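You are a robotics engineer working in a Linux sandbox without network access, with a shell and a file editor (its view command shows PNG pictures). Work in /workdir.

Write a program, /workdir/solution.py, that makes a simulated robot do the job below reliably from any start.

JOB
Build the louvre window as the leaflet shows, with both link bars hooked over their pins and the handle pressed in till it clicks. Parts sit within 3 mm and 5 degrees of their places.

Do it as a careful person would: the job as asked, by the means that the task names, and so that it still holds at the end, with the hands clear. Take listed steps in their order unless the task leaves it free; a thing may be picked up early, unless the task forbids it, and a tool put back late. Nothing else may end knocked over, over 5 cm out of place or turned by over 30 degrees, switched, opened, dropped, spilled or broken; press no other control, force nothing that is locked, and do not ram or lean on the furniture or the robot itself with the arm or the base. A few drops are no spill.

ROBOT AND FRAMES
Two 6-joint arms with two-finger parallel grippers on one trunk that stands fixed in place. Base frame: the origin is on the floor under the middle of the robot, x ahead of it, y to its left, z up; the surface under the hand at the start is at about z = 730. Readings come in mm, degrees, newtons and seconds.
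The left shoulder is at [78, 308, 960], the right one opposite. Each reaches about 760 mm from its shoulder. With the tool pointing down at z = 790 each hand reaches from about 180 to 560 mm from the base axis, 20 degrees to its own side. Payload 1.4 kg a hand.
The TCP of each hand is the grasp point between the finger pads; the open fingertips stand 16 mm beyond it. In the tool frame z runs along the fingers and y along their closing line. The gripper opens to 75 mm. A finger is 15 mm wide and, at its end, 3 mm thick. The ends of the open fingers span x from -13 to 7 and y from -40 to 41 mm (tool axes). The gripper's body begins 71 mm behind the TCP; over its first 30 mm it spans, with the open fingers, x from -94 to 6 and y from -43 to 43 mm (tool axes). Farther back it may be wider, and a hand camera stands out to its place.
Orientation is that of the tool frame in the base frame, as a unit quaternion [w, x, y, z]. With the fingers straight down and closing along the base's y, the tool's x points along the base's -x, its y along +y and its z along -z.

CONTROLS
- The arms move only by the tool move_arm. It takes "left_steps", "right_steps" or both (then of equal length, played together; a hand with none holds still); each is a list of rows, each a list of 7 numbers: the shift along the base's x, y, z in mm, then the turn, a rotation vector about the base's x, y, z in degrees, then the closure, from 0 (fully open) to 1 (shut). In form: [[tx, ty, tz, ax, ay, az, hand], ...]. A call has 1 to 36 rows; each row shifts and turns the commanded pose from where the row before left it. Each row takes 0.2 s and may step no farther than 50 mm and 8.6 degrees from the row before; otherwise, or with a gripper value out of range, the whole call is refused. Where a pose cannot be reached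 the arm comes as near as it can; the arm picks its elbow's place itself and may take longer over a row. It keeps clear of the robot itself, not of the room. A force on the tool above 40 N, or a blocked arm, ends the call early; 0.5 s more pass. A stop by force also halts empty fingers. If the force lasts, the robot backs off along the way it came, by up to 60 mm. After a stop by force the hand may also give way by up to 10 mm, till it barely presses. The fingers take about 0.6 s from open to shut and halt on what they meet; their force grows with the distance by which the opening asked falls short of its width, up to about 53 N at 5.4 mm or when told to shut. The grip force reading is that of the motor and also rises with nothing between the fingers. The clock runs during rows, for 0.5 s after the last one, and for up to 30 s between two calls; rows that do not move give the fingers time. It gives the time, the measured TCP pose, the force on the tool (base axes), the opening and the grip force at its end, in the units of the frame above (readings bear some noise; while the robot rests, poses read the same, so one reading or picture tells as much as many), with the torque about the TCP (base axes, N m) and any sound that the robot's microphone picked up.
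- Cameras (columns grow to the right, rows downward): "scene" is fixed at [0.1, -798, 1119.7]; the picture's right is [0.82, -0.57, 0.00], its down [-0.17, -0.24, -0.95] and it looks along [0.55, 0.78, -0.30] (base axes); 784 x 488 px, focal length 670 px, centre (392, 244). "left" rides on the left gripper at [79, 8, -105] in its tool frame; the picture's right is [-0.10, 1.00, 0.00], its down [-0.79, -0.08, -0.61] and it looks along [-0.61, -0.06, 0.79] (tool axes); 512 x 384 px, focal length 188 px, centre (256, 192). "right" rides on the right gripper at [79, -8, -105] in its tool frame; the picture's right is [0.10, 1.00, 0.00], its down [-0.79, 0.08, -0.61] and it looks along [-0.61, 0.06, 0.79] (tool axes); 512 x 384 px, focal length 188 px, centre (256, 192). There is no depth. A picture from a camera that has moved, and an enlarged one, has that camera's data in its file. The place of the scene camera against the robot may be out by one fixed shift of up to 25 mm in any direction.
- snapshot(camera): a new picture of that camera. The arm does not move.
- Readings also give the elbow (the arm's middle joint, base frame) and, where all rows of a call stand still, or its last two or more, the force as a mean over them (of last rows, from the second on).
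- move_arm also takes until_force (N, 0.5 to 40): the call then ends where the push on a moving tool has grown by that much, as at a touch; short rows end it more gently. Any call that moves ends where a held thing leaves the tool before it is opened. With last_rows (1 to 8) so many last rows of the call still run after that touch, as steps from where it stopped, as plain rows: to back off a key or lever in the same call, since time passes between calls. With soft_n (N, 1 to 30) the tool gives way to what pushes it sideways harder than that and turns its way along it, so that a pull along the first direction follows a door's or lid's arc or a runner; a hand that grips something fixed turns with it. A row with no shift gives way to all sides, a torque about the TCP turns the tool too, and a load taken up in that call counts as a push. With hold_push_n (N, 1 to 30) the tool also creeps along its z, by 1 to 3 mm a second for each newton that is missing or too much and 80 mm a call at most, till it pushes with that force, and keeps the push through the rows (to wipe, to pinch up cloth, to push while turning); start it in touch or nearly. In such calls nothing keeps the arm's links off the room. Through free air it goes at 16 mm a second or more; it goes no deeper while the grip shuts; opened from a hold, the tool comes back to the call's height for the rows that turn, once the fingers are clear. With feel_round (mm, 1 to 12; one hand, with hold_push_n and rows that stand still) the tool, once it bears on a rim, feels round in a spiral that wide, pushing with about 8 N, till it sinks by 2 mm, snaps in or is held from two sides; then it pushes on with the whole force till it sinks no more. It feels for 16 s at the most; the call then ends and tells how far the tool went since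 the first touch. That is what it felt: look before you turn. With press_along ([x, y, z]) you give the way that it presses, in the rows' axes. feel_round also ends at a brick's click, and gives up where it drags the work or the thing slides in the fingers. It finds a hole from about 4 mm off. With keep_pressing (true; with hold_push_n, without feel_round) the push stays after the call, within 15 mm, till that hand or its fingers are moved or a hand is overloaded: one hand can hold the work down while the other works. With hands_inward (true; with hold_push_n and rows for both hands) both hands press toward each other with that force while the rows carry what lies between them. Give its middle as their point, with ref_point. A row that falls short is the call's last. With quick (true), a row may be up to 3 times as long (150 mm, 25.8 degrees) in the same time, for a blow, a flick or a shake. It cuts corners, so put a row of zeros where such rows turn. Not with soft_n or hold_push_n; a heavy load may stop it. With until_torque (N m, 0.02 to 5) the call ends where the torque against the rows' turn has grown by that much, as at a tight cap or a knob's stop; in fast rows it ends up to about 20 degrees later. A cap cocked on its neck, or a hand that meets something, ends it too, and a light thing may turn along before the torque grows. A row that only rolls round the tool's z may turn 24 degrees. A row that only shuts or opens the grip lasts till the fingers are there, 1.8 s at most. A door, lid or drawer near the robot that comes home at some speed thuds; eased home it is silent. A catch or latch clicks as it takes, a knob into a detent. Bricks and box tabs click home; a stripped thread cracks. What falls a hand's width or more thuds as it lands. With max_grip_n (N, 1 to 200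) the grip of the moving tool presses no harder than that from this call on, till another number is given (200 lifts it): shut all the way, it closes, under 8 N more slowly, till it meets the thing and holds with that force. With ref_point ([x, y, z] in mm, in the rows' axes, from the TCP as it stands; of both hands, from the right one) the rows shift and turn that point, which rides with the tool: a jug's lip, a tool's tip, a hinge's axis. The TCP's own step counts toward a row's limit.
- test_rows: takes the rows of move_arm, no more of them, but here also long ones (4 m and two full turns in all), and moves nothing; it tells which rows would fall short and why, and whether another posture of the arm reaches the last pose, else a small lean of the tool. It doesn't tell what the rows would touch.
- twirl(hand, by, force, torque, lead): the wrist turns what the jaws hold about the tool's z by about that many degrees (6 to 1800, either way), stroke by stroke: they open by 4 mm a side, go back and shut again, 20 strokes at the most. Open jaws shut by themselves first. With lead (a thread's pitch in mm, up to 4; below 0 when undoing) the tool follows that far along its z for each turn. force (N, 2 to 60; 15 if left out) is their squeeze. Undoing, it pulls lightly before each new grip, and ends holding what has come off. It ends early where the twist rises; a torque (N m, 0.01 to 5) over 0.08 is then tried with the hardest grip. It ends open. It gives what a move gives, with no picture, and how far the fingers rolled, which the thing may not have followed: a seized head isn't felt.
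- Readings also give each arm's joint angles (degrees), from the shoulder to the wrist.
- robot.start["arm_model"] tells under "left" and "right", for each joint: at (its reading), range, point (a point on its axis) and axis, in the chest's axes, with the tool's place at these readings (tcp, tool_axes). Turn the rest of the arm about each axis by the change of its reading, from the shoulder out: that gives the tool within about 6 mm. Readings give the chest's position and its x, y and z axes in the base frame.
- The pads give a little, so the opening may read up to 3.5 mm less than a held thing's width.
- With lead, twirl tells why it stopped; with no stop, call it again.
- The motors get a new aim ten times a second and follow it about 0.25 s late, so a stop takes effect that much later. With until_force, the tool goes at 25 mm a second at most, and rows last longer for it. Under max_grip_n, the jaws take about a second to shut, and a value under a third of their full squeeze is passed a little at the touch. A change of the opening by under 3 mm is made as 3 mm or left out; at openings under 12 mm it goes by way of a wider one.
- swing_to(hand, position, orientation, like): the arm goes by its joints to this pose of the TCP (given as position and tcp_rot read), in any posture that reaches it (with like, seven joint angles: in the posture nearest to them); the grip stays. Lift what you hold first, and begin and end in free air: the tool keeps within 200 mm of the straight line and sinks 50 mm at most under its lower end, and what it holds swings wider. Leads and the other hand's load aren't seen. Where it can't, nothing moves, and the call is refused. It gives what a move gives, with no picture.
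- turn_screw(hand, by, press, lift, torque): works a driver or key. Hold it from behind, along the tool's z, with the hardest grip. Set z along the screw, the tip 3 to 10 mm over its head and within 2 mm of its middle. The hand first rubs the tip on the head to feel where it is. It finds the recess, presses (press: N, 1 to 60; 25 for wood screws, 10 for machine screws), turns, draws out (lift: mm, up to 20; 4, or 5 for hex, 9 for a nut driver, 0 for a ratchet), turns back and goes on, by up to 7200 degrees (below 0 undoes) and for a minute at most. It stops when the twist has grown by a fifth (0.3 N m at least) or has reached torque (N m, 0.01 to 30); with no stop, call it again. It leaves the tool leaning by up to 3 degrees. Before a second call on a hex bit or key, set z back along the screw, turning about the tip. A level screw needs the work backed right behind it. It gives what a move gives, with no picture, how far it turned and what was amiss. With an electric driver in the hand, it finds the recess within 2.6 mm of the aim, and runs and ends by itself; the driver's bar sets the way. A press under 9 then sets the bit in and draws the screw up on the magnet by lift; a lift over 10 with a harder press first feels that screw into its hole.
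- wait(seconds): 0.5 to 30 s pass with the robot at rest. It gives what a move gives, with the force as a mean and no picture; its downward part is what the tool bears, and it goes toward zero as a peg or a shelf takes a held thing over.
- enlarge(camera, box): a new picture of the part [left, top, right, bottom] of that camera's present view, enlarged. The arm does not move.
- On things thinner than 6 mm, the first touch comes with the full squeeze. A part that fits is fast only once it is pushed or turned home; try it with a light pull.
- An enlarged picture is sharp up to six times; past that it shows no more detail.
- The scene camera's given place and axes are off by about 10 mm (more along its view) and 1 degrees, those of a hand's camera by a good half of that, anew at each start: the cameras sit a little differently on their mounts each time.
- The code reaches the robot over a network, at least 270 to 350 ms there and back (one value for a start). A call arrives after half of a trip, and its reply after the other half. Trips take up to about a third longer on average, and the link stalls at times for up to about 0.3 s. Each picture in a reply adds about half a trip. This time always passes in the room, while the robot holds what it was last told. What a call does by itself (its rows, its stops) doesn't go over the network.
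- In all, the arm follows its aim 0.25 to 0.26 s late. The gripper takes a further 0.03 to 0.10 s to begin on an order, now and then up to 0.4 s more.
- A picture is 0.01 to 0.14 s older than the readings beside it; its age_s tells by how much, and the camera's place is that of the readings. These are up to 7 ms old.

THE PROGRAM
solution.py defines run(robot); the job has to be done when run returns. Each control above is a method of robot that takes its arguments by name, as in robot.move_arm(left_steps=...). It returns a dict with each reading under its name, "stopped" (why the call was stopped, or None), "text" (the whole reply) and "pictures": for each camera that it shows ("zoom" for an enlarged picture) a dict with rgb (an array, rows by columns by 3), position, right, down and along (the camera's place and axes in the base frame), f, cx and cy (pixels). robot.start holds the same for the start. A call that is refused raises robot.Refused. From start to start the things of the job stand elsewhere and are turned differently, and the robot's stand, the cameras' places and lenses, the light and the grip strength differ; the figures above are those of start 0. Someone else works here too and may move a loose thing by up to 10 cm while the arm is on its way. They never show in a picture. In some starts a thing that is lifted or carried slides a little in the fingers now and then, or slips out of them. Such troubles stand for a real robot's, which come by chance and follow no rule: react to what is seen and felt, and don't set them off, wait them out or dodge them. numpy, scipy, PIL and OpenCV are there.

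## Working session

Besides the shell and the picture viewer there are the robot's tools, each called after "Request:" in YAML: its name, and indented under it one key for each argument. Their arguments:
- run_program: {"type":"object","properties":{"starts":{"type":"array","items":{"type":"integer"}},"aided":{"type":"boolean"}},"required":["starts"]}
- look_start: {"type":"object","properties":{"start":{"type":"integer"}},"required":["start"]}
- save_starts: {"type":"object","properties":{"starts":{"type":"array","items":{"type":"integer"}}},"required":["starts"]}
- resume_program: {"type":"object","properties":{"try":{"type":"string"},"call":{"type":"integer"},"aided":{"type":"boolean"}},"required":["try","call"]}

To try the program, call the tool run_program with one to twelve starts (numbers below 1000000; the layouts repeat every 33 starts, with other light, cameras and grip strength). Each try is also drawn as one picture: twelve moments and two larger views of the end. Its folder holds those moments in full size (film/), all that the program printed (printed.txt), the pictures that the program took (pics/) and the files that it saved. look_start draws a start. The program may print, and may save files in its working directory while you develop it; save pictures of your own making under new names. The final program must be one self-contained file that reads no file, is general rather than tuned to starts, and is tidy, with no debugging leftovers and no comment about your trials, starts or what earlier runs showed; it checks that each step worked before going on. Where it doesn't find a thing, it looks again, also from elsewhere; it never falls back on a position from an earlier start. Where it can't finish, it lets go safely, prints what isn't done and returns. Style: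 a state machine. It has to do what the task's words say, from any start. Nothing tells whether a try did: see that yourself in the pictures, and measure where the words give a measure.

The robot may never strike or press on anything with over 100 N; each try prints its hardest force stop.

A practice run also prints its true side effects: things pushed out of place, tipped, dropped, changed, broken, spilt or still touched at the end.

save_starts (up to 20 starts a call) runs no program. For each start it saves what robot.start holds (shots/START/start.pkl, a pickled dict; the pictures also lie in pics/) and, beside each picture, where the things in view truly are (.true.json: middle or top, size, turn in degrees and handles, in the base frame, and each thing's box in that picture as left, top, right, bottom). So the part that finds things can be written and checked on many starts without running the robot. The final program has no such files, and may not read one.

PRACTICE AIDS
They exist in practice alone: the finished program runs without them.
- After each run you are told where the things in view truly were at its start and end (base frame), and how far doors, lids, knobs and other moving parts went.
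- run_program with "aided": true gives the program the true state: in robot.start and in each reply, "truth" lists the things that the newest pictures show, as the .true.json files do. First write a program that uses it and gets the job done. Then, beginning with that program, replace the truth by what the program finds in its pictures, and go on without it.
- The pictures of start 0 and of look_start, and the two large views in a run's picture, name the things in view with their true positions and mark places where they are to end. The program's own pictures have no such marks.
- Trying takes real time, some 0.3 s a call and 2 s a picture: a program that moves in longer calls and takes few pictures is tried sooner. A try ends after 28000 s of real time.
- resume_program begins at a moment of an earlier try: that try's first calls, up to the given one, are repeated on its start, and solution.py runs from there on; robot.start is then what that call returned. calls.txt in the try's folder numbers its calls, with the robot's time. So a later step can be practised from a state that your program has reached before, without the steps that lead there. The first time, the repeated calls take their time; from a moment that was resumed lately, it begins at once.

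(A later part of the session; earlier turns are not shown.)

```bash
cd /workdir; wc -l src/*.py; cat src/f_scene.py
```

```text
   258 src/a_geometry.py
   102 src/b_models.py
   188 src/c_arm.py
   434 src/d_vision.py
   393 src/e_motion.py
   299 src/f_scene.py
   285 src/g_plans.py
   304 src/h_skills.py
   166 src/i_machine.py
  2429 total
# ---------------------------------------------------------------- finding things

WORKPLACE = np.array([400.0, 50.0, TABLE + 30])
UNKNOWN = Shape([block((150, 900), (-900, 900), (0, 125)), block((500, 900), (-900, 900), (0, 190)),
                 block((570, 900), (-900, 900), (0, 270))], 900)
LOW_THINGS = Shape([block((150, 900), (-900, 900), (0, 110))], 900)
OUTSKIRTS = Shape([block((150, 900), (-900, -600), (0, 110)), block((150, 900), (580, 900), (0, 110)),
                   block((660, 900), (360, 900), (0, 270)), block((840, 900), (-900, 900), (0, 400))], 900)
FLAT_DOUBT = np.array([15, 15, 0.01, 0.01, 0.01, 8])
SURE = 0.62


def levelled(T):
    """The nearest pose that stands flat on the table."""
    return heading(UP, T[:3, 0], [*T[:2, 3], TABLE])


class Scene(Body):
    """Finds the frame and the parts, and keeps track of them."""

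    def __init__(self, robot):
        super().__init__(robot)
        self.forget()

    def forget(self):
        """Starts with nothing known of the table, and keeps the arms above all that may be on it."""
        self.frame, self.tray, self.unknown = None, None, Thing(UNKNOWN, shift(0, 0, TABLE))
        self.things = [Thing(PLATFORM, shift(0, 0, TABLE)), self.unknown, Thing(OUTSKIRTS, shift(0, 0, TABLE))]
        self.calibration, self.wide_views = Calibration(self.arms), []

    def loose(self, shape):
        return [thing for thing in self.things if thing.shape is shape and thing.seat is None]

    def seated(self):
        return [thing for thing in self.things if thing.seat is not None]

    def move_frame(self, T):
        self.frame.T = T
        for part in self.seated():
            part.T = T @ part.seat

    def solids(self):
        """The things that pictures show as modelled, held ones included."""
        things = self.things + [arm.held for arm in self.arms if arm.held]
        return [thing for thing in things if thing.shape not in (UNKNOWN, LOW_THINGS, OUTSKIRTS, *RACKS.values())]

    def visit(self, wishes):
        """Takes arms to where they see points: {arm: (points, distances, cost of the directions and joint angles)}."""
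        goals = {arm: REST for arm in self.arms if arm not in wishes}
        for arm, wish in wishes.items():
            other = self.other(arm)
            q = np.array([0.0, 0, 90, 80, 90, 0]) if other in wishes and other not in goals else goals.get(other)
            goals[arm] = self.vantage(arm, *wish, [self.balls(other, q)], skip=[self.unknown])
            if goals[arm] is None:
                raise Setback(f"the {arm.side} hand finds no place to look from")
        self.travel(goals)

    def tour(self, points, distances, count):
        """Takes arms, one stop after the other, to see their points from directions far apart: {arm: points}."""
        earlier = {arm: [] for arm in points}

        def cost(arm):
            return lambda directions, q: 200 * (1 - directions[:, 2]) - 320 * np.minimum(
                cdist(directions, [-UP, *earlier[arm]]).min(1), 0.75)

        for _ in range(count):
            self.visit({arm: (points[arm], distances, cost(arm)) for arm in points})
            for arm in points:
                earlier[arm].append(unit(arm.camera(arm.motors)[:3, 3] - points[arm].mean(0)))
            yield

    # -- the frame

    def match_frame(self, view, seeds):
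        """The frame as one picture shows it, allowing for a camera that is some degrees off; sets the view's pose."""
        light = view.unblocked(np.log(cv2.GaussianBlur(view.image[..., 2], (0, 0), 1.2) + 12))

        def score(poses):
            bright, dark = np.split(view.probe(light, poses, FRAME_MARKS), 2, axis=1)
            contrast = np.clip(np.nan_to_num(bright - dark), -0.2, 0.35 * FRAME_WEIGHTS ** 0.7) @ FRAME_WEIGHTS ** 0.7
            tilt = np.degrees(norm(poses[:, :2, 2]))
            sunk = put(inv(poses), view.eye)[:, 2] - (view.eye[2] - TABLE)
            return contrast - (tilt / 5) ** 2 - (sunk / 20) ** 2

        poses, scores = seeds, score(seeds)
        for count, reach in ((150, 14), (30, 7)):
            poses = distinct(poses, scores, count, reach)
            poses, scores = hunt(score, [view], FRAME, poses, reach, [40, 40, 30, 8, 8, 8], self.random, keep=20)
        trials = []
        for T in distinct(poses, scores, 3, 15):
            rate = Outline(view, Thing(FRAME, T)).rater(1.3)
            poses, scores = hunt(lambda poses: 10 * score(poses) + rate(poses), [view], FRAME, np.array([T] * 12),
                                 6, [20, 20, 20, 4, 4, 4], self.random, width=20, keep=4)
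            trials.append((scores[0], poses[0]))
        T = max(trials, key=lambda trial: trial[0])[1]
        level = levelled(T)
        view.T = level @ inv(T) @ view.T
        adjust([view], [Thing(FRAME, level)], [Belief(view, [15, 15, 15, 3, 3, 3])], (2, 2, 2, 1.5))
        dbg.log("match", [int(t[0]) for t in trials])  #DEV
        return level

    def find_frame(self, view):
        """Looks for the frame anywhere in front of the robot; the brass bush tells which way round it lies.

        Returns its pose, either way round, or None.
        """
        view.T = view.arm.camera(view.motors)
        x, y, yaw = grid(np.arange(-180, 181, 12), np.arange(-240, 241, 12), np.arange(0, 180, 5))
        frame = Thing(FRAME, self.match_frame(view, shift(WORKPLACE[0] + x, WORKPLACE[1] + y, TABLE) @ turn("z", yaw)))
        share, length = support(adjust([view], [frame], [], (2,)))
        spots = [put(frame.T @ turn("z", yaw), rod("z", BUSH, [(FRAME_TOP + 5, 5)], 8)) for yaw in (0, 180)]
        colours = [sample(view.image, view.pixels(spot)).mean(0) + 5 for spot in spots]
        brass = [np.log(green / blue) for _, green, blue in colours]
        dbg.log("frame", share, length, brass, frame.T[:3, 3])  #DEV
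        if share < 0.62 or length < 1100:
            return None
        if abs(brass[0] - brass[1]) > 0.3 and view.shows(spots[np.argmax(brass)]).all():
            self.frame = Thing(FRAME, frame.T @ turn("z", 180 * np.argmax(brass)))
            self.frame.merit = 1.0
            self.things.append(self.frame)
        return frame.T

    def orient(self, view, landmarks, rough=False):
        """Sets a view's pose by things whose places are known, and returns their outlines.

        A rough search, for the frame, allows for a camera that is some centimetres off.
        """
        view.T = view.arm.camera(view.motors)
        if rough:
            slips = self.random.normal(size=(6000, 6)) * [15, 15, 12, 4, 4, 4]
            view.T = self.frame.T @ inv(self.match_frame(view, nudge(self.frame.T, slips, view.eye))) @ view.T
        return register(view, landmarks, (2 if rough else 4) * CAMERA_DOUBT, self.random, self.solids())

    def sight(self, view, landmark, rough=False):
        """Calibrates with a view of a landmark; tells whether the landmark was seen well enough for that."""
        outlines = self.orient(view, [landmark], rough)
        share, length = support(outlines)
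        dbg.log("sight", view.arm.side, view.n, "%.2f %d" % (share, length), gap(view.T, view.arm.camera(view.motors)))  #DEV
        if share < 0.66 or length < 4.5 * landmark.shape.radius:
            return False
        self.calibration.add(outlines[0])
        self.calibration.solve()
        return True

    def sight_fingers(self, arm):
        """Finds how the camera sits on the hand from a picture of the open fingers."""
        tips = Thing(fingertips(arm.opening), np.eye(4))
        view = self.look(arm, put(arm.tool, np.vstack(tips.shape.solids)))
        view.T, view.blocked[:] = arm.mount(), 9999
        rate = Outline(view, tips).rater(1.5)
        poses, _ = hunt(rate, [view], tips.shape, np.array([tips.T] * 10), 2.5, [3, 3, 4, 0.4, 0.4, 0.4], self.random)
        view.T = inv(poses[0]) @ view.T
        outlines = adjust([view], [tips], [Belief(view, [2, 2, 2, 0.3, 0.3, 0.3])], (1, 1, 0.7, 0.7))
        dbg.log("fingers", arm.side, support(outlines), gap(view.T, arm.mount()))  #DEV
        if support(outlines)[0] > 0.7:
            self.calibration.add(outlines[0], on_hand=True)
            self.calibration.solve()

    def locate_frame(self):
        """Finds the frame, and calibrates both arms by seeing it in many postures."""
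        def wish(arm, points, distances, x, y):
            earlier = np.array([arm.q] + [sighting[0] for sighting in self.calibration.sightings[arm]])
            return points, distances, lambda directions, q: (220 * norm(directions - unit([x, -y * arm.sign, 0.85]))
                                                             - 2 * np.minimum(cdist(q, earlier).min(1), 85) * bool(self.frame))

        points = WORKPLACE + block((-170, 170), (-200, 200), [0])
        for lean in [(-0.1, 0.45), (0.1, 0.7), (-0.4, 0.45), (0, 0.2)] * 3:
            distances = (300, 400) if self.frame else (380, 460)
            self.visit({arm: wish(arm, points, distances, *lean) for arm in (self.right, self.left)})
            views = [self.look(arm) for arm in (self.right, self.left)]
            self.wide_views += views
            for view in views:
                T = self.frame.T if self.frame else self.find_frame(view)
                if T is not None:
                    points = put(T, block((-140, 140), (-140, 140), [FRAME_TOP]))
            if self.frame:
                for view in views:
                    self.sight(view, self.frame, rough=True) or self.sight(view, self.frame, rough=True)
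                if min(map(len, self.calibration.sightings.values())) >= 4:
                    return
        raise Setback("the frame can't be seen well enough")

    # -- the parts

    def refresh(self, views):
        for view in views:
            view.T = view.arm.camera(view.motors)
        return views

    def find_standing(self, views, shape, xs, ys, yaws, limit, least, widths, height=0.0, doubt=FLAT_DOUBT):
        """Things that stand upright, at about a known height, anywhere in a part of the table."""
        x, y, yaw = grid(xs, ys, yaws)
        seeds = shift(x, y, TABLE + height) @ turn("z", yaw)
        merit = tint(views, shape.colour, seeds, shape.spots)
        seeds = seeds[np.argsort(-merit)[:8000]]
        for thing in self.solids():
            seeds = seeds[thing.distance(put(seeds, shape.spots[::3])).min(1, initial=9) > 0]

        def prior(poses):
            return -((poses[:, 2, 3] - TABLE - height) / 25) ** 2 - 3 * (1 - poses[:, 2, 2])

        found = search(views, shape, seeds, doubt, widths, limit, least, self.random, prior)
        dbg.log("standing", shape.colour, [(gap(t.T, shift(0, 0, 0)), round(float(t.score), 2)) for t in found])  #DEV
        self.things += found
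        return found

    def find_strays(self, views, shape, low, high, limit):
        """Parts that lie any way up in a part of the table; they replace those that were known there."""
        old = [part for part in self.loose(shape) if (low < part.centre[:2]).all() and (part.centre[:2] < high).all()]
        self.things = [thing for thing in self.things if thing not in old]
        known = [thing for thing in self.solids() if thing.shape.colour in (shape.colour, "pale") or thing.shape is PLATFORM]
        rest = [view.without(known) for view in views]
        if shape.colour == "dark":
            seeds, widths = tumbled(rest, shape, low, high, self.solids(), self.random), (3, 1.5)
        else:
            seeds, widths = strewn(shape, low, high, self.random), (5, 2.5, 1.2)
        found = search(rest, shape, seeds, [10, 10, 8, 20, 20, 20], widths, limit + 1, 0.45, self.random,
                       lambda poses: resting(shape, poses), by_colour=shape is not BAR)
        beliefs = [Belief(view, CAMERA_DOUBT) for view in views] + [Belief(part, [3, 3, 3, 8, 8, 8]) for part in found]
        outlines = adjust(views, found, beliefs, (2, 2, 1.5, 1.5), self.solids())
        for part in found:
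            part.merit = support(outlines, part)[0] * min(1, support(outlines, part)[1] / (6 * shape.radius))
            for earlier in old:
                if norm(earlier.centre - part.centre) < 25 and part.merit > 0.4:
                    part.merit, part.failures = max(part.merit, min(earlier.merit + 0.12, SURE)), earlier.failures
            dbg.log("stray", part.centre, "%.2f %.2f %d" % (part.score, *support(outlines, part)), part.T[2, :3])  #DEV
        self.things += sorted((part for part in found if part.merit > 0.4), key=lambda part: -part.merit)[:limit]
        dbg.fit("strays", outlines, None, None)  #DEV

    def find_racked(self, views, shape, limit):
        """Slats or bars that stand on edge in their rack."""
        self.things = [thing for thing in self.things if thing not in self.loose(shape)]
        side = 1 if shape is SLAT else -1
        found = self.find_standing(views, shape, np.arange(260, 640, 12), side * np.arange(0, 580, 4), np.arange(-21, 22, 3),
                                   limit, 0.3, (4, 3, 1.5), 6.0, [15, 15, 2, 4, 1, 5])
        for thing in found:
            thing.merit = 1.0
        self.things += [Thing(RACKS[shape], levelled(part.T)) for part in found]

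    def find_handle(self, views):
        """The handle, where it stands in the tray's boss."""
        stand = self.tray.T @ shift(*BOSS, 6)
        seeds = nudge(stand, self.random.normal(size=(300, 6)) * [1, 1, 1, 4, 4, 0])
        for handle in search(views, HANDLE, seeds, [2, 2, 1, 4, 4, 0.1], (2.5, 1.2), 1, 0.3, self.random,
                             lambda poses: -np.sum((gap(poses, stand) / [10, 10, 10, 30, 30, 99]) ** 2, -1)):
            dbg.log("handle", gap(handle.T, stand), handle.score)  #DEV
            handle.merit = 1.0
            self.things.append(handle)

    def survey(self):
        """Looks over the table on both sides of the frame and notes all that is on it."""
        near, far = block((170, 480), (-540, -40), [TABLE + 15]), block((440, 780), (-520, -60), [TABLE + 15])
        rack = block((260, 620), (110, 470), [TABLE + 70])
        views = {arm: [] for arm in self.arms}
        for _ in self.tour({self.right: near, self.left: rack}, (340, 420), 3):
            for arm, points in ((self.right, near), (self.left, rack)):
                self.wide_views.append(self.look(arm))
                self.sight(self.wide_views[-1], self.frame)
                views[arm].append(self.look(arm, points))
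            views[self.right].append(self.look(self.right, far))
        self.things.remove(self.unknown)
        self.find_standing(self.refresh(self.wide_views), LEAFLET, np.arange(460, 860, 25), np.arange(-900, 400, 25),
                           np.arange(-16, 17, 8), 2, 0.33, (14, 6), doubt=FLAT_DOUBT * [2, 2, 1, 1, 1, 1])
        self.things.append(self.unknown)
        self.unknown.shape = LOW_THINGS
        for _ in self.tour({self.right: far}, (290, 380), 2):
            views[self.right].append(self.look(self.right, far))
        self.things.remove(self.unknown)
        self.find_racked(self.refresh(views[self.left]), SLAT, 3)
        views = self.refresh(views[self.right])
        for self.tray in self.find_standing(views, TRAY, np.arange(260, 640, 14), np.arange(-450, 0, 14),
                                            np.arange(0, 360, 10), 1, 0.3, (5, 2)):
            for view in views:
                self.sight(view, self.tray)
            self.find_handle(self.refresh(views))
        self.find_racked(views, BAR, 2)
        self.find_strays(views, CLIP, np.array([180, -580]), np.array([800, 20]), 6)

    def inspect(self, shape, centre, reach, limit):
        """Looks from three sides for parts of a shape around a point on the table."""
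        arm = self.left if centre[1] > 60 else self.right
        points = block((-reach, reach), (-reach, reach), [0]) + [*centre[:2], TABLE + 15]
        views = [self.look(arm, points) for _ in self.tour({arm: points}, (130 + reach, 210 + reach), 3)]
        self.find_strays(views, shape, centre[:2] - reach, centre[:2] + reach, limit)

    def relocate_frame(self):
        """Finds the frame again after it has been moved, with all that is seated in it."""
        points = put(self.frame.T, block((-200, 200), (-200, 200), [FRAME_TOP]))
        x, y, yaw = grid(np.arange(-120, 121, 8), np.arange(-120, 121, 8), np.arange(-40, 41, 4))
        for arm in self.arms:
            for _ in self.tour({arm: points}, (380, 460), 2):
                view = self.look(arm)
                level = self.match_frame(view, self.frame.T @ shift(x, y, 0) @ turn("z", yaw))
                T = arm.camera(arm.motors) @ inv(view.T) @ level
                if support(adjust([view], [Thing(FRAME, level)], [], (2,)))[0] > 0.5:
                    self.move_frame(levelled(T))
                    self.frame.merit = 1.0
                    return
        raise Setback("the frame can't be found again")
```

```bash
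cd /workdir; cat src/d_vision.py
```

```text
# ---------------------------------------------------------------- fitting models to pictures

CAMERA_DOUBT = np.array([1.0, 1.0, 1.0, 0.2, 0.2, 0.2])


def sample(image, pixels):
    flat = pixels.astype(np.float32).reshape(len(pixels), -1, 2)
    values = cv2.remap(image, flat[..., 0], flat[..., 1], cv2.INTER_LINEAR, borderMode=cv2.BORDER_REPLICATE)
    return values.reshape(pixels.shape[:-1] + image.shape[2:])


class View:
    """A hand camera's picture, with the camera's pose and the depth at which the robot blocks each pixel."""

    def __init__(self, picture, arm, balls):
        self.arm, self.motors, self.rgb = arm, arm.motors, picture["rgb"]
        self.f, self.c = picture["f"], np.array([picture["cx"], picture["cy"]]) - 0.5
        self.T, self.masks = arm.camera(self.motors), {}
        self.blocked = np.full(self.rgb.shape[:2], 9999, np.uint16)
        centres, radii = put(inv(self.T), balls[:, :3]), balls[:, 3] * 1.05 + 1
        ahead = (centres[:, 2] > 5) & (norm(centres) > 1.3 * radii)
        centres, radii = centres[ahead], radii[ahead]
        widths = radii / np.sqrt(1 - (radii / norm(centres)) ** 2)
        rims = put(heading(centres, [1, 0, 0]), rod("z", (0, 0), [(0, 1)], 12)) * widths[:, None, None]
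        rims += centres[:, None]
        corners = np.clip(rims[..., :2] / np.maximum(rims[..., 2:], 2) * self.f + self.c, -9000, 9000)
        depths = norm(centres) - radii
        for k in np.argsort(-depths):
            cv2.fillConvexPoly(self.blocked, corners[k].round().astype(np.int32), int(depths[k]))

    @property
    def eye(self):
        return self.T[:3, 3]

    @property
    def image(self):
        return self.rgb.astype(np.float32)

    def pixels(self, points):
        local = (points - self.eye) @ self.T[:3, :3]
        return local[..., :2] / np.maximum(local[..., 2:], 1) * self.f + self.c

    def probe(self, image, poses, points):
        """The image's values at the points of a thing, for each of its poses; NaN outside the picture."""
        lens = np.array([[self.f, 0, self.c[0], 0], [0, self.f, self.c[1], 0], [0, 0, 1, 0]]) @ inv(self.T)
        points, values = np.swapaxes(points, -1, -2).astype(np.float32), []
        for k in range(0, len(poses), 2000):
            M = (lens @ poses[k:k + 2000]).astype(np.float32)
            x, y, z = np.swapaxes(M[..., :3] @ (points[k:k + 2000] if points.ndim == 3 else points) + M[..., 3:], 0, 1)
            z = np.maximum(z, 1)
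            values.append(cv2.remap(image, x / z, y / z, cv2.INTER_LINEAR, borderValue=(np.nan,) * 4))
        return np.concatenate(values) if values else np.zeros((0, points.shape[-1]))

    def likeness(self, colour):
        """How well each pixel fits a colour, from 0 to 1; the wood in the picture sets the scale."""
        if colour not in self.masks:
            self.masks[colour] = self.mask(colour)
        return self.masks[colour]

    def mask(self, colour):
        red, green, blue = np.moveaxis(cv2.GaussianBlur(self.image, (0, 0), 0.8) + 1, -1, 0)
        wood = (red - blue > 0.2 * green) & (green > 50)
        wood |= wood.sum() < 500
        warmth, light = (red - blue) / max(np.percentile((red - blue)[wood], 45), 25), green / np.median(green[wood])
        if colour == "dark":
            return expit((0.5 + 2 * np.maximum(0.45 - light, 0) - np.abs(warmth)) / 0.06) * expit((1.2 - light) / 0.08)
        if colour == "pale":
            return expit((0.6 - warmth / light) / 0.1) * expit((red / np.median(red[wood]) - 0.85) / 0.06)
        if colour == "orange":
            return expit((warmth / light - 1.35) / 0.12)
        if colour == "green":
            return expit((1.08 - red / green) / 0.03) * expit((0.97 - blue / green) / 0.02)
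        size = 2 * int(6 * self.f / (self.eye[2] - TABLE)) + 3
        return expit((cv2.morphologyEx(blue, cv2.MORPH_TOPHAT, np.ones((size, size))) - 22) / 6) * expit((0.8 - warmth) / 0.1)

    def without(self, things):
        """The same view with what these things cover left out."""
        view = copy.copy(self)
        view.blocked = self.blocked.copy()
        for thing in things:
            for corners in thing.shape.solids:
                corners = put(thing.T, corners)
                depth = (corners - self.eye) @ self.T[:3, 2] - 20
                cuts = [a + (b - a) * u / (u - v) for a, u in zip(corners[depth > 0], depth[depth > 0])
                        for b, v in zip(corners[depth <= 0], depth[depth <= 0])]
                if depth.max() > 0:
                    pixels = self.pixels(np.vstack([corners[depth > 0], *cuts])).round().astype(np.int32)
                    cv2.fillConvexPoly(view.blocked, cv2.convexHull(pixels), 0)
        return view

    def unblocked(self, image):
        """The image with NaN where the robot is in the way."""
        image = image.astype(np.float32)
        image[self.blocked < 9999] = np.nan
        return image

    def rays(self, pixels):
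        return unit(np.concatenate([(pixels - self.c) / self.f, np.ones(pixels.shape[:-1] + (1,))], -1)
                    @ self.T[:3, :3].T)

    def shows(self, points, pixels=None):
        """Which points lie in the picture and are not behind the robot."""
        pixels = self.pixels(points) if pixels is None else pixels
        inside = ((pixels > 2) & (pixels < np.array(self.blocked.shape[::-1]) - 3)).all(-1)
        inside &= (points - self.eye) @ self.T[:3, 2] > 20
        index = np.where(inside[..., None], pixels, 0).round().astype(int)
        return inside & (self.blocked[index[..., 1], index[..., 0]] > norm(points - self.eye))


class Outline:
    """The edge points of a thing that a view should show, and where it does show edges near them."""

    def __init__(self, view, thing, others=()):
        shape, T = thing.shape, thing.T
        index, rim = shape.seen(put(inv(T), view.eye))
        points = put(T, shape.points[index])
        keep = view.shows(points)
        for other in others:
            if other is not thing and keep.any():
                offset, rays = other.centre - view.eye, unit(points - view.eye)
                near = keep & (offset @ offset - (rays @ offset) ** 2 < other.shape.radius ** 2)
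                keep[near] = ~other.shape.hides(put(inv(other.T), view.eye), put(inv(other.T), points[near]))
        self.view, self.thing, self.index, self.rim = view, thing, index[keep], rim[keep]
        self.weight = shape.weight[self.index]
        self.project()

    def project(self):
        view, shape, T = self.view, self.thing.shape, self.thing.T
        self.points = put(T, shape.points[self.index])
        self.pixels = view.pixels(self.points)
        along = view.pixels(self.points + shape.tangents[self.index] @ T[:3, :3].T) - self.pixels
        outward = view.pixels(self.points + unit(shape.normals[self.index].sum(1)) @ T[:3, :3].T) - self.pixels
        self.normals = unit(along)[:, ::-1] * [-1, 1]
        self.normals *= np.where(np.sum(outward * self.normals, 1) < 0, -1, 1)[:, None]
        self.scale = view.f / np.maximum((self.points - view.eye) @ view.T[:3, 2], 20)
        self.length = norm(along) * shape.length[self.index]

    def search(self, image, reach):
        """Finds the best edge within reach (mm) across each point: its offset in pixels and its strength."""
        self.reach = reach = max(1.5, reach * np.median(self.scale))
        step = max(0.5, reach / 16)
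        offsets = np.arange(-np.ceil(reach / step) - 2, np.ceil(reach / step) + 3) * step
        along = self.normals[:, ::-1] * [-1, 1] * np.clip(self.length, 1, 9)[:, None] / 3
        across = self.pixels[:, None] + offsets[:, None] * self.normals[:, None]
        profile = sum(sample(image, across + k * along[:, None]) for k in (-1, 0, 1)) / 3
        slope = norm(profile[:, 2:] - profile[:, :-2]) * (4.6 / np.sqrt(profile.mean((1, 2)) + 4))[:, None]
        slope[:, 1:-1] = slope[:, 1:-1] / 2 + (slope[:, 2:] + slope[:, :-2]) / 4
        a, b, c = slope[:, :-2], slope[:, 1:-1], slope[:, 2:]
        merit = ((b >= a) & (b > c) & (b > 2.5)) * np.minimum(b, 25) ** 0.7 * np.exp(-(offsets[2:-2] / reach) ** 2)
        best = np.arange(len(merit)), merit.argmax(1)
        a, b, c = a[best], b[best], c[best]
        self.offset = offsets[2:-2][best[1]] + step / 2 * np.clip((a - c) / np.minimum(a - 2 * b + c, -1e-6), -1, 1)
        self.strength = np.where(merit[best] > 0, np.minimum(b / 12, 1), 0)

    def equations(self):
        """Normal equations for a nudge of the thing about the base's origin."""
        view = self.view
        local = (self.points - view.eye) @ view.T[:3, :3]
        pull = np.c_[self.normals, -np.sum(self.normals * local[:, :2], 1) / local[:, 2]] @ view.T[:3, :3].T
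        J = np.c_[pull, np.radians(np.cross(self.points, pull))] * self.scale[:, None]
        share = self.weight * np.minimum(self.length / self.scale / 10, 1) / (0.4 ** 2 + (0.25 * self.scale) ** 2)
        weight = share * self.strength / (1 + (self.offset / (0.4 * self.reach)) ** 2) ** 2
        return J.T @ (J * weight[:, None]), J.T @ (weight * self.offset)

    def rater(self, width):
        """A function that rates poses near the thing's by the contrast across these edges, width pixels a side."""
        view, shape = self.view, self.thing.shape
        image = view.unblocked(np.sqrt(cv2.GaussianBlur(view.image, (0, 0), 0.6 * width) + 4))
        across = np.c_[self.normals, 0 * self.scale] @ view.T[:3, :3].T @ self.thing.T[:3, :3]
        across *= width / self.scale[:, None]
        points = np.vstack([shape.points[self.index] + across, shape.points[self.index] - across])
        weights = self.weight * self.length / np.maximum(self.scale, 3) * np.where(self.rim, 1, 0.6)

        def rate(poses):
            one, two = np.split(view.probe(image, poses, points), 2, axis=1)
            contrast = np.nan_to_num(np.einsum("pnc,pnc->pn", one - two, one - two))
            return contrast / (contrast + 2.0) @ weights

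        return rate

    def support(self):
        """The length of outline (mm) that has an edge right on it, and the whole length."""
        length = self.weight * self.length / self.scale * np.where(self.rim, 1, 0.5)
        on = np.exp(-self.offset ** 2 / (0.8 ** 2 + (0.5 * self.scale) ** 2)) * np.minimum(2 * self.strength, 1)
        return np.array([length @ on, length.sum()])


def about_origin(point):
    """Maps a nudge about a point to the same nudge about the base's origin."""
    A = np.eye(6)
    A[:3, 3:] = np.radians(np.cross(point, np.eye(3))).T
    return A


class Belief:
    """Where a view or thing is thought to be, and how surely: doubts are along the axes given (or the base's).

    With an anchor, the belief rides along with that view, as a held part does with its hand's camera.
    """

    def __init__(self, item, doubt, axes=np.eye(3), anchor=None):
        self.item, self.anchor = item, anchor
        self.pivot = item.shape.centre if isinstance(item, Thing) else np.zeros(3)
        self.guess = (inv(anchor.T) if anchor else np.eye(4)) @ item.T @ shift(*self.pivot)
        axes = np.kron(np.eye(2), axes)
        self.weight = axes @ np.diag(1 / np.square(doubt)) @ axes.T

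    @property
    def point(self):
        return put(self.item.T, self.pivot)

    def miss(self):
        return gap(self.item.T @ shift(*self.pivot), self.anchor.T @ self.guess if self.anchor else self.guess)


def adjust(views, things, beliefs, reaches, others=()):
    """Moves the views and things that have a belief till the things' edges lie on those in the pictures.

    Returns the outlines as they end. The others only hide things.
    """
    slot = {id(belief.item): slice(6 * k, 6 * k + 6) for k, belief in enumerate(beliefs)}
    images, outlines = {id(view): view.image for view in views}, []
    for k, reach in enumerate([*reaches, reaches[-1]]):
        if k % 2 == 0:
            outlines = [Outline(view, thing, [*things, *others]) for view in views for thing in things]
            outlines = [outline for outline in outlines if len(outline.index) > 3]
        for outline in outlines:
            outline.project()
            outline.search(images[id(outline.view)], reach)
        if k == len(reaches) or not beliefs:
            break
        levers = {id(belief.item): about_origin(belief.point) for belief in beliefs}
        H, g = np.zeros((6 * len(beliefs),) * 2), np.zeros(6 * len(beliefs))
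        for belief in beliefs:
            J = np.zeros((6, len(g)))
            J[:, slot[id(belief.item)]] = np.eye(6)
            if id(belief.anchor) in slot:
                J[:, slot[id(belief.anchor)]] = -about_origin(-belief.point) @ levers[id(belief.anchor)]
            H, g = H + J.T @ belief.weight @ J, g - J.T @ belief.weight @ belief.miss()
        for outline in outlines:
            J = np.zeros((6, len(g)))
            for item, sign in ((outline.thing, 1), (outline.view, -1)):
                if id(item) in slot:
                    J[:, slot[id(item)]] = sign * levers[id(item)]
            A, b = outline.equations()
            H, g = H + J.T @ A @ J, g + J.T @ b
        step = np.linalg.solve(H, g)
        for belief in beliefs:
            belief.item.T = nudge(belief.item.T, step[slot[id(belief.item)]], belief.point)
    return outlines


def support(outlines, thing=None):
    """The share of a thing's outline that the pictures bear out, and the length (mm) they bear out."""
    on, whole = sum((o.support() for o in outlines if thing in (None, o.thing)), np.zeros(2))
    return on / max(whole, 20), on


def appraiser(views, shape, centre, width, by_colour=True):
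    """A function that rates any poses of the shape by its colour and by the contrast over width mm across its edges."""
    images = []
    for view in views:
        blur = max(0.6 * width * view.f / norm(centre - view.eye), 0.6)
        colour = view.likeness(shape.colour) if by_colour else np.ones(view.blocked.shape)
        layers = np.dstack([np.sqrt(view.image[..., ::2] + 4), colour])
        images.append(view.unblocked(cv2.GaussianBlur(layers, (0, 0), blur)))
    points, across, outer = np.split(shape.aspects, [3, 6], axis=2)
    pairs = np.concatenate([points - width * across, points + width * across], 1)

    def rate(poses):
        total, seen = 0, 0
        for view, image in zip(views, images):
            aspect = ((put(inv(poses), view.eye) - shape.centre) @ DIRECTIONS.T).argmax(1)
            step = np.subtract(*np.split(view.probe(image, poses, pairs[aspect]), 2, axis=1))
            contrast = step[..., 0] ** 2 + step[..., 1] ** 2
            edges = contrast / (contrast + 1.0) + 0.5 * step[..., 2] * outer[aspect, :, 0]
            colour = view.probe(image, poses, shape.spots)[..., 2]
            total = total + np.nan_to_num(edges).mean(1) + 1.5 * np.nan_to_num(colour - 1).mean(1)
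            seen = seen + np.isfinite(edges).mean(1)
        return total / np.maximum(seen, 0.7 * min(len(views), 3)) - np.maximum(1 - seen, 0)

    return lambda poses: np.concatenate([rate(poses[k:k + 4000]) for k in range(0, len(poses), 4000)])


def tint(views, colour, poses, points):
    """For each pose, how well the points show the colour: the mean over the views, less where few views see them."""
    values = np.array([view.probe(view.unblocked(view.likeness(colour)), poses, points) for view in views])
    return (np.nansum(values, 0) / np.maximum(np.isfinite(values).sum(0), min(len(views), 2))).mean(1)


def hunt(score, views, shape, seeds, reach, doubt, random, rounds=20, width=40, keep=8):
    """Improves the seed poses by ever smaller random nudges; returns the poses and their scores, best first.

    A nudge moves the shape by about reach mm as the views see it, and by no more than the doubt: six sizes along
    and about the base's axes, or six nudges.
    """
    moved = put(nudge(seeds[:, None], np.eye(7, 6, -1), put(seeds, shape.centre)[:, None]), shape.corners)
    H = np.linalg.inv(doubt.T @ doubt) if np.ndim(doubt) == 2 else np.diag(1 / np.square(doubt))
    for view in views:
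        rays = moved - view.eye
        J = ((unit(rays[:, 1:]) - unit(rays[:, :1])) * norm(rays[:, :1])[..., None]).reshape(len(seeds), 6, -1)
        H = H + J @ np.swapaxes(J, 1, 2) / (8 * len(views) * reach ** 2)
    best, merits, spreads = seeds, score(seeds), np.swapaxes(np.linalg.cholesky(np.linalg.inv(H)), 1, 2)
    for k in range(rounds):
        steps = random.normal(size=(len(best), width, 6)) @ spreads * 0.2 ** (k / rounds)
        steps *= random.uniform(0.15, 1, (len(best), width, 1))
        trials = nudge(best[:, None], steps, put(best, shape.centre)[:, None])
        scores = score(trials.reshape(-1, 4, 4)).reshape(len(best), width)
        rows, picks = np.arange(len(best)), scores.argmax(1)
        best = np.where((scores[rows, picks] > merits)[:, None, None], trials[rows, picks], best)
        merits = np.maximum(merits, scores[rows, picks])
        order = np.argsort(-merits)[:max(keep, int(0.87 * len(best)))]
        best, merits, spreads = best[order], merits[order], spreads[order]
    return best, merits


def resting(shape, poses):
    """Rates poses by how likely it is that the shape has come to rest in them."""
    balls = carry(poses, shape.balls[::len(shape.balls) // 40 + 1])
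    height = (balls[..., 2] - balls[..., 3]).min(-1) - TABLE
    inward = np.maximum(200 - balls[..., 0].mean(-1), 0)
    return -(np.minimum(height + 2, 0) / 12) ** 2 - np.clip(height - 2, 0, 60) / 400 - (inward / 30) ** 2


def tumbled(views, shape, low, high, solids, random):
    """Poses in which a long, dark thing may lie in a part of the table, judged by colour alone."""
    spots = shift(*grid(*(np.arange(a, b, 7) for a, b in zip(low, high)), TABLE + np.arange(7, 72, 8)))
    merit = tint(views, shape.colour, spots, np.zeros((1, 3)))
    spots, merit = spots[merit > 0.6], merit[merit > 0.6]
    for thing in solids:
        merit[thing.distance(spots[:, :3, 3]) < 2] = 0
    spots = spots[np.argsort(-merit)[:np.count_nonzero(merit)]]
    cells = np.unique(spots[:, :2, 3] // 42, axis=0, return_inverse=True)[1].ravel()
    rank = np.cumsum(np.eye(cells.max(initial=0) + 1, dtype=int)[cells], 0)[np.arange(len(cells)), cells]
    spots = spots[rank <= 70][:1800]
    yaw, pitch = grid(np.arange(0, 180, 12), (-55, -32, -14, 0, 14, 32, 55))
    lines = (spots[:, None] @ np.vstack([turn("z", yaw) @ turn("y", 90 + pitch), [np.eye(4)]])).reshape(-1, 4, 4)
    half, middle = np.ptp(shape.spots[:, 2]) / 2, np.median(shape.spots, 0)
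    lines = lines[lines[:, 2, 3] - half * np.abs(lines[:, 2, 2]) > TABLE]
    merit = tint(views, shape.colour, lines, block([0], [0], np.linspace(-half, half, 7)))
    lines = random.permutation(lines[np.argsort(-merit)[:min(8000, np.sum(merit > 0.6))]])[:1400]
    flip, roll = grid((0, 180), np.arange(0, 360, 45))
    return (lines[:, None] @ turn("x", flip) @ turn("z", roll) @ shift(*-middle)).reshape(-1, 4, 4)


def strewn(shape, low, high, random, count=120000):
    """Poses in which a flat thing may stand, lie or lean in a part of the table."""
    leaning = random.random(count) < 0.4
    roll = np.where(leaning, random.uniform(0, 180, count), random.choice([0, 90, 90], count))
    poses = (shift(*random.uniform(low, high, (count, 2)).T, 0) @ turn("z", random.uniform(0, 360, count))
             @ turn("y", leaning * random.normal(0, 12, count)) @ turn("x", roll) @ shift(*-shape.centre))
    height = np.where(roll == 0, 6, random.choice([0, 0, 0, FRAME_TOP], count))
    return shift(0, 0, TABLE + height - put(poses, shape.corners)[..., 2].min(1)) @ poses


def search(views, shape, seeds, doubt, widths, limit, least, random, prior=lambda poses: 0, by_colour=True):
    """Up to so many things of the shape, found from the seeds; what one covers is left out for the next."""
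    found = []
    while len(found) < limit and len(seeds):
        rest, poses, centre = [view.without(found) for view in views], seeds, put(seeds, shape.centre).mean(0)
        for stage, width in enumerate(widths, 1):
            rate = appraiser(rest, shape, centre, width, by_colour)
            scores = rate(poses) + prior(poses)
            if stage == 1:
                seeds = seeds[np.argsort(-scores)[:6 * len(seeds) // 10 + 1]]
            poses = distinct(poses, scores, 48 // stage, 2 * width, shape.radius / 2)
            poses, scores = hunt(lambda poses: rate(poses) + prior(poses), views, shape, poses, 2.5 * width, doubt,
                                 random, 12, 30, 48 // (stage + 1))
        new, fill = [], np.c_[shape.spots, np.zeros(len(shape.spots))] if shape.balls is None else shape.balls
        for T, score in zip(poses, scores):
            if score > max(least, scores[0] - 0.25) and len(found + new) < limit and all(
                    thing.clearance(carry(T, fill)) > (15 if thing in new else -3) for thing in found + new):
                new.append(Thing(shape, T))
                new[-1].score = score  #DEV
        for thing in new:
            seeds = seeds[thing.distance(put(seeds, shape.spots[::4])).min(1, initial=9) > min(shape.radius / 8 - 7, 8)]
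        found += new
        if not new:
            break
    return found


def register(view, things, doubt, random, others=()):
    """Sets a view's pose by things whose places are known; returns their outlines."""
    outlines = [Outline(view, thing, [*things, *others]) for thing in things]
    outlines = [outline for outline in outlines if len(outline.index) > 10]
    if outlines:
        first, worlds = outlines[0].thing, nudge(np.eye(4), random.normal(size=(1500, 6)) * doubt, view.eye)
        for size, count in ((2.5, 24), (1.2, 6)):
            raters = [(outline.rater(max(size * np.median(outline.scale), 0.9)), outline.thing) for outline in outlines]

            def score(poses):
                slip = norm(gap(first.T @ inv(poses) @ view.T, view.T) / doubt)
                return sum(rate(poses @ inv(first.T) @ thing.T) for rate, thing in raters) / (1 + 0.012 * slip ** 2)

            seeds = (worlds @ first.T)[np.argsort(-score(worlds @ first.T))[:count]]
            worlds = hunt(score, [view], first.shape, seeds, 2 * size, 2 * doubt, random, 12, 24, 6)[0] @ inv(first.T)
        view.T = inv(worlds[0]) @ view.T
    return adjust([view], things, [Belief(view, doubt)], (2, 2, 1.5, 1.5), others)


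def refit(views, part, doubt, random, axes=np.eye(3), others=()):
    """Sets a part's pose, which is known but for the doubt (along the axes); returns its outlines."""
    shape, spread = part.shape, np.diag(doubt) @ np.kron(np.eye(2), axes.T)
    belief, start, trials = Belief(part, doubt, axes), part.T @ shift(*shape.centre), []

    def prior(poses):
        return -0.012 * norm(gap(poses @ shift(*shape.centre), start) @ np.linalg.inv(spread)) ** 2

    poses = nudge(part.T, random.normal(size=(2500, 6)) * random.uniform(0, 1.5, (2500, 1)) @ spread, part.centre)
    for width, count in ((1.6, 32), (0.8, 12)):
        rate = appraiser(views, shape, part.centre, width, by_colour=shape is not BAR)
        poses = distinct(poses, rate(poses) + prior(poses), count, 2 * width, shape.radius / 2)
        poses, scores = hunt(lambda poses: rate(poses) + prior(poses), views, shape, poses, 2.5 * width, spread, random,
                             12, 30, 2 * count // 3)
    for part.T in [*distinct(poses, scores, 4, 2, shape.radius / 2), part.T]:
        outlines = adjust(views, [part], [belief], (1.5, 1.5, 1, 1), others)
        trials.append((support(outlines)[0] + 0.3 * rate(part.T[None])[0] + 0.8 * prior(part.T), part.T, outlines))
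    _, part.T, outlines = max(trials, key=lambda trial: trial[0])
    return outlines


def distinct(poses, scores, count, apart, lever=100.0):
    """The best poses, each at least so far from the better ones; a turn counts as its way at this lever."""
    order = np.argsort(-scores)[:200 * count]
    poses = poses[order]
    marks = np.c_[poses[:, :3, 3], poses[:, :3, :3].reshape(-1, 9) * lever / np.sqrt(2)]
    free, chosen = np.ones(len(poses), bool), []
    while free.any() and len(chosen) < count:
        chosen.append(free.argmax())
        free &= norm(marks - marks[chosen[-1]]) > apart
    return poses[chosen]
```

```bash
cd /workdir; cat src/i_machine.py
```

```text
# ---------------------------------------------------------------- the state machine

PATIENCE = 30
PATIENCE = 10  #DEV
TILES = np.array([(x, y) for x in (330, 620) for y in (-430, -150, 130, 410)], float)


class Job(Fitter):
    """Each state is a method that does one stage of the work and returns the next state."""

    def __init__(self, robot):
        super().__init__(robot)
        self.steps, self.detours = list(STEPS), 0
        self.surveyed, self.plan, self.spots = False, None, []

    @property
    def step(self):
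        return self.steps[0]

    @property
    def holder(self):
        return next((arm for arm in self.arms if arm.held), None)

    def calibrating(self):
        self.locate_frame()
        for arm in self.arms:
            self.sight_fingers(arm)
        return self.surveying

    def surveying(self):
        self.survey()
        self.surveyed = True
        return self.choosing

    def relocating(self):
        self.relocate_frame()
        return self.routing if self.holder else self.choosing

    def choosing(self):
        """Decides how to get hold of a part; one that lies in the seat's way goes first."""
        shape = self.step.kind.shape
        seat = Thing(shape, self.frame.T @ self.step.seat)
        parts = [part for part in self.loose(shape) if seat.clearance(part.balls) < 10] or self.loose(shape)
        self.plan = self.choose(self.step, parts)
        if self.plan and self.plan.part.merit < SURE:
            self.spots.insert(0, (self.plan.part.centre, shape.radius + (40 if self.plan.part.merit else 100)))
        elif self.plan and self.plan.part.failures % 4 < 3:
            return self.picking if isinstance(self.plan, Pick) else self.dragging
        elif self.plan:
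            self.plan.part.failures += 1
        return self.searching

    def searching(self):
        """Looks at the next spot; with none left, at the whole table, tile by tile."""
        shape = self.step.kind.shape
        self.detours += 1
        if not self.spots:
            usual = (400, 300 if shape is SLAT else -300)
            self.spots = [(tile, 170) for tile in TILES[np.argsort(norm(TILES - usual))]]
        self.inspect(shape, *self.spots.pop(0), sum(step.kind.shape is shape for step in self.steps))
        return self.choosing

    def dragging(self):
        self.drag(self.plan)
        return self.choosing

    def picking(self):
        return self.routing if self.pick(self.step.kind, self.plan) else self.choosing

    def routing(self):
        """Decides whether this hand seats the part, passes it on, or lays it down to take it anew."""
        arm, kind = self.holder, self.step.kind
        if arm.held.failures >= 5 and kind in (CLIPS, HANDLES):
            return self.laying_down
        costs = self.placings(arm, self.step, inv(arm.grip)[None], np.array([arm.width]))[0]
        dbg.log("routing", arm.side, costs.min())  #DEV
        if costs.min() > 200 + 100 * arm.held.failures:
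            return self.passing
        arm.grip = arm.grip @ inv(kind.symmetries[costs.argmin()])
        return self.lining_up

    def passing(self):
        self.detours += 1
        self.hand_over(self.holder, self.step)
        return self.routing

    def laying_down(self):
        self.holder.held.failures = 0
        self.lay_down(self.holder)
        return self.relocating

    def lining_up(self):
        if self.line_up(self.holder, self.step):
            return self.inserting
        self.detours += 1
        return self.routing

    def inserting(self):
        arm = self.holder
        self.enter(arm, self.step)
        self.press_home(arm, self.step)
        self.plan = arm, arm.held
        self.let_go(arm, 5, 35)
        return self.checking

    def checking(self):
        arm, part = self.plan
        if not self.check(arm, self.step, part):
            raise Setback(f"the {self.step.kind.name} does not sit in its place")
        part.seat = self.steps.pop(0).seat
        self.move_frame(levelled(self.frame.T))
        self.detours, self.spots = 0, []
        self.lift_clear(arm)
        return self.choosing if self.steps else self.parking

    def recovering(self):
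        """Notes a part that has slipped out, gets the hands clear, and goes on from what is then known."""
        self.detours += 1
        for arm in self.arms:
            if arm.held and arm.opening < SHUT:
                part, arm.held = arm.held, None
                part.T, part.merit = shift(0, 0, TABLE - part.corners[:, 2].min()) @ part.T, 0.0
                self.things.append(part)
            elif arm.held:
                arm.held.failures += 1
            self.lift_clear(arm)
        if not self.surveyed:
            return self.restarting
        if not self.frame.merit:
            return self.relocating
        return self.routing if self.holder else self.choosing

    def restarting(self):
        self.forget()
        return self.calibrating

    def giving_up(self):
        self.detours = 0
        for _ in range(5):
            with contextlib.suppress(Setback):
                if self.holder:
                    self.lay_down(self.holder)
        return self.parking

    def parking(self):
        self.travel({arm: REST for arm in self.arms})
        return None


def run(robot):
    job = Job(robot)
    state = job.calibrating
    job, state = dbg.start(robot, globals())  #DEV
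    while state:
        dbg.state(job, state)  #DEV
        try:
            state = state()
        except (Setback, robot.Refused, ValueError, IndexError, cv2.error):
            dbg.setback()  #DEV
            state = None if state in (job.giving_up, job.parking) else job.recovering
        if job.detours > PATIENCE:
            state = job.giving_up
    for step in job.steps:
        print("Not done:", step.name)
```

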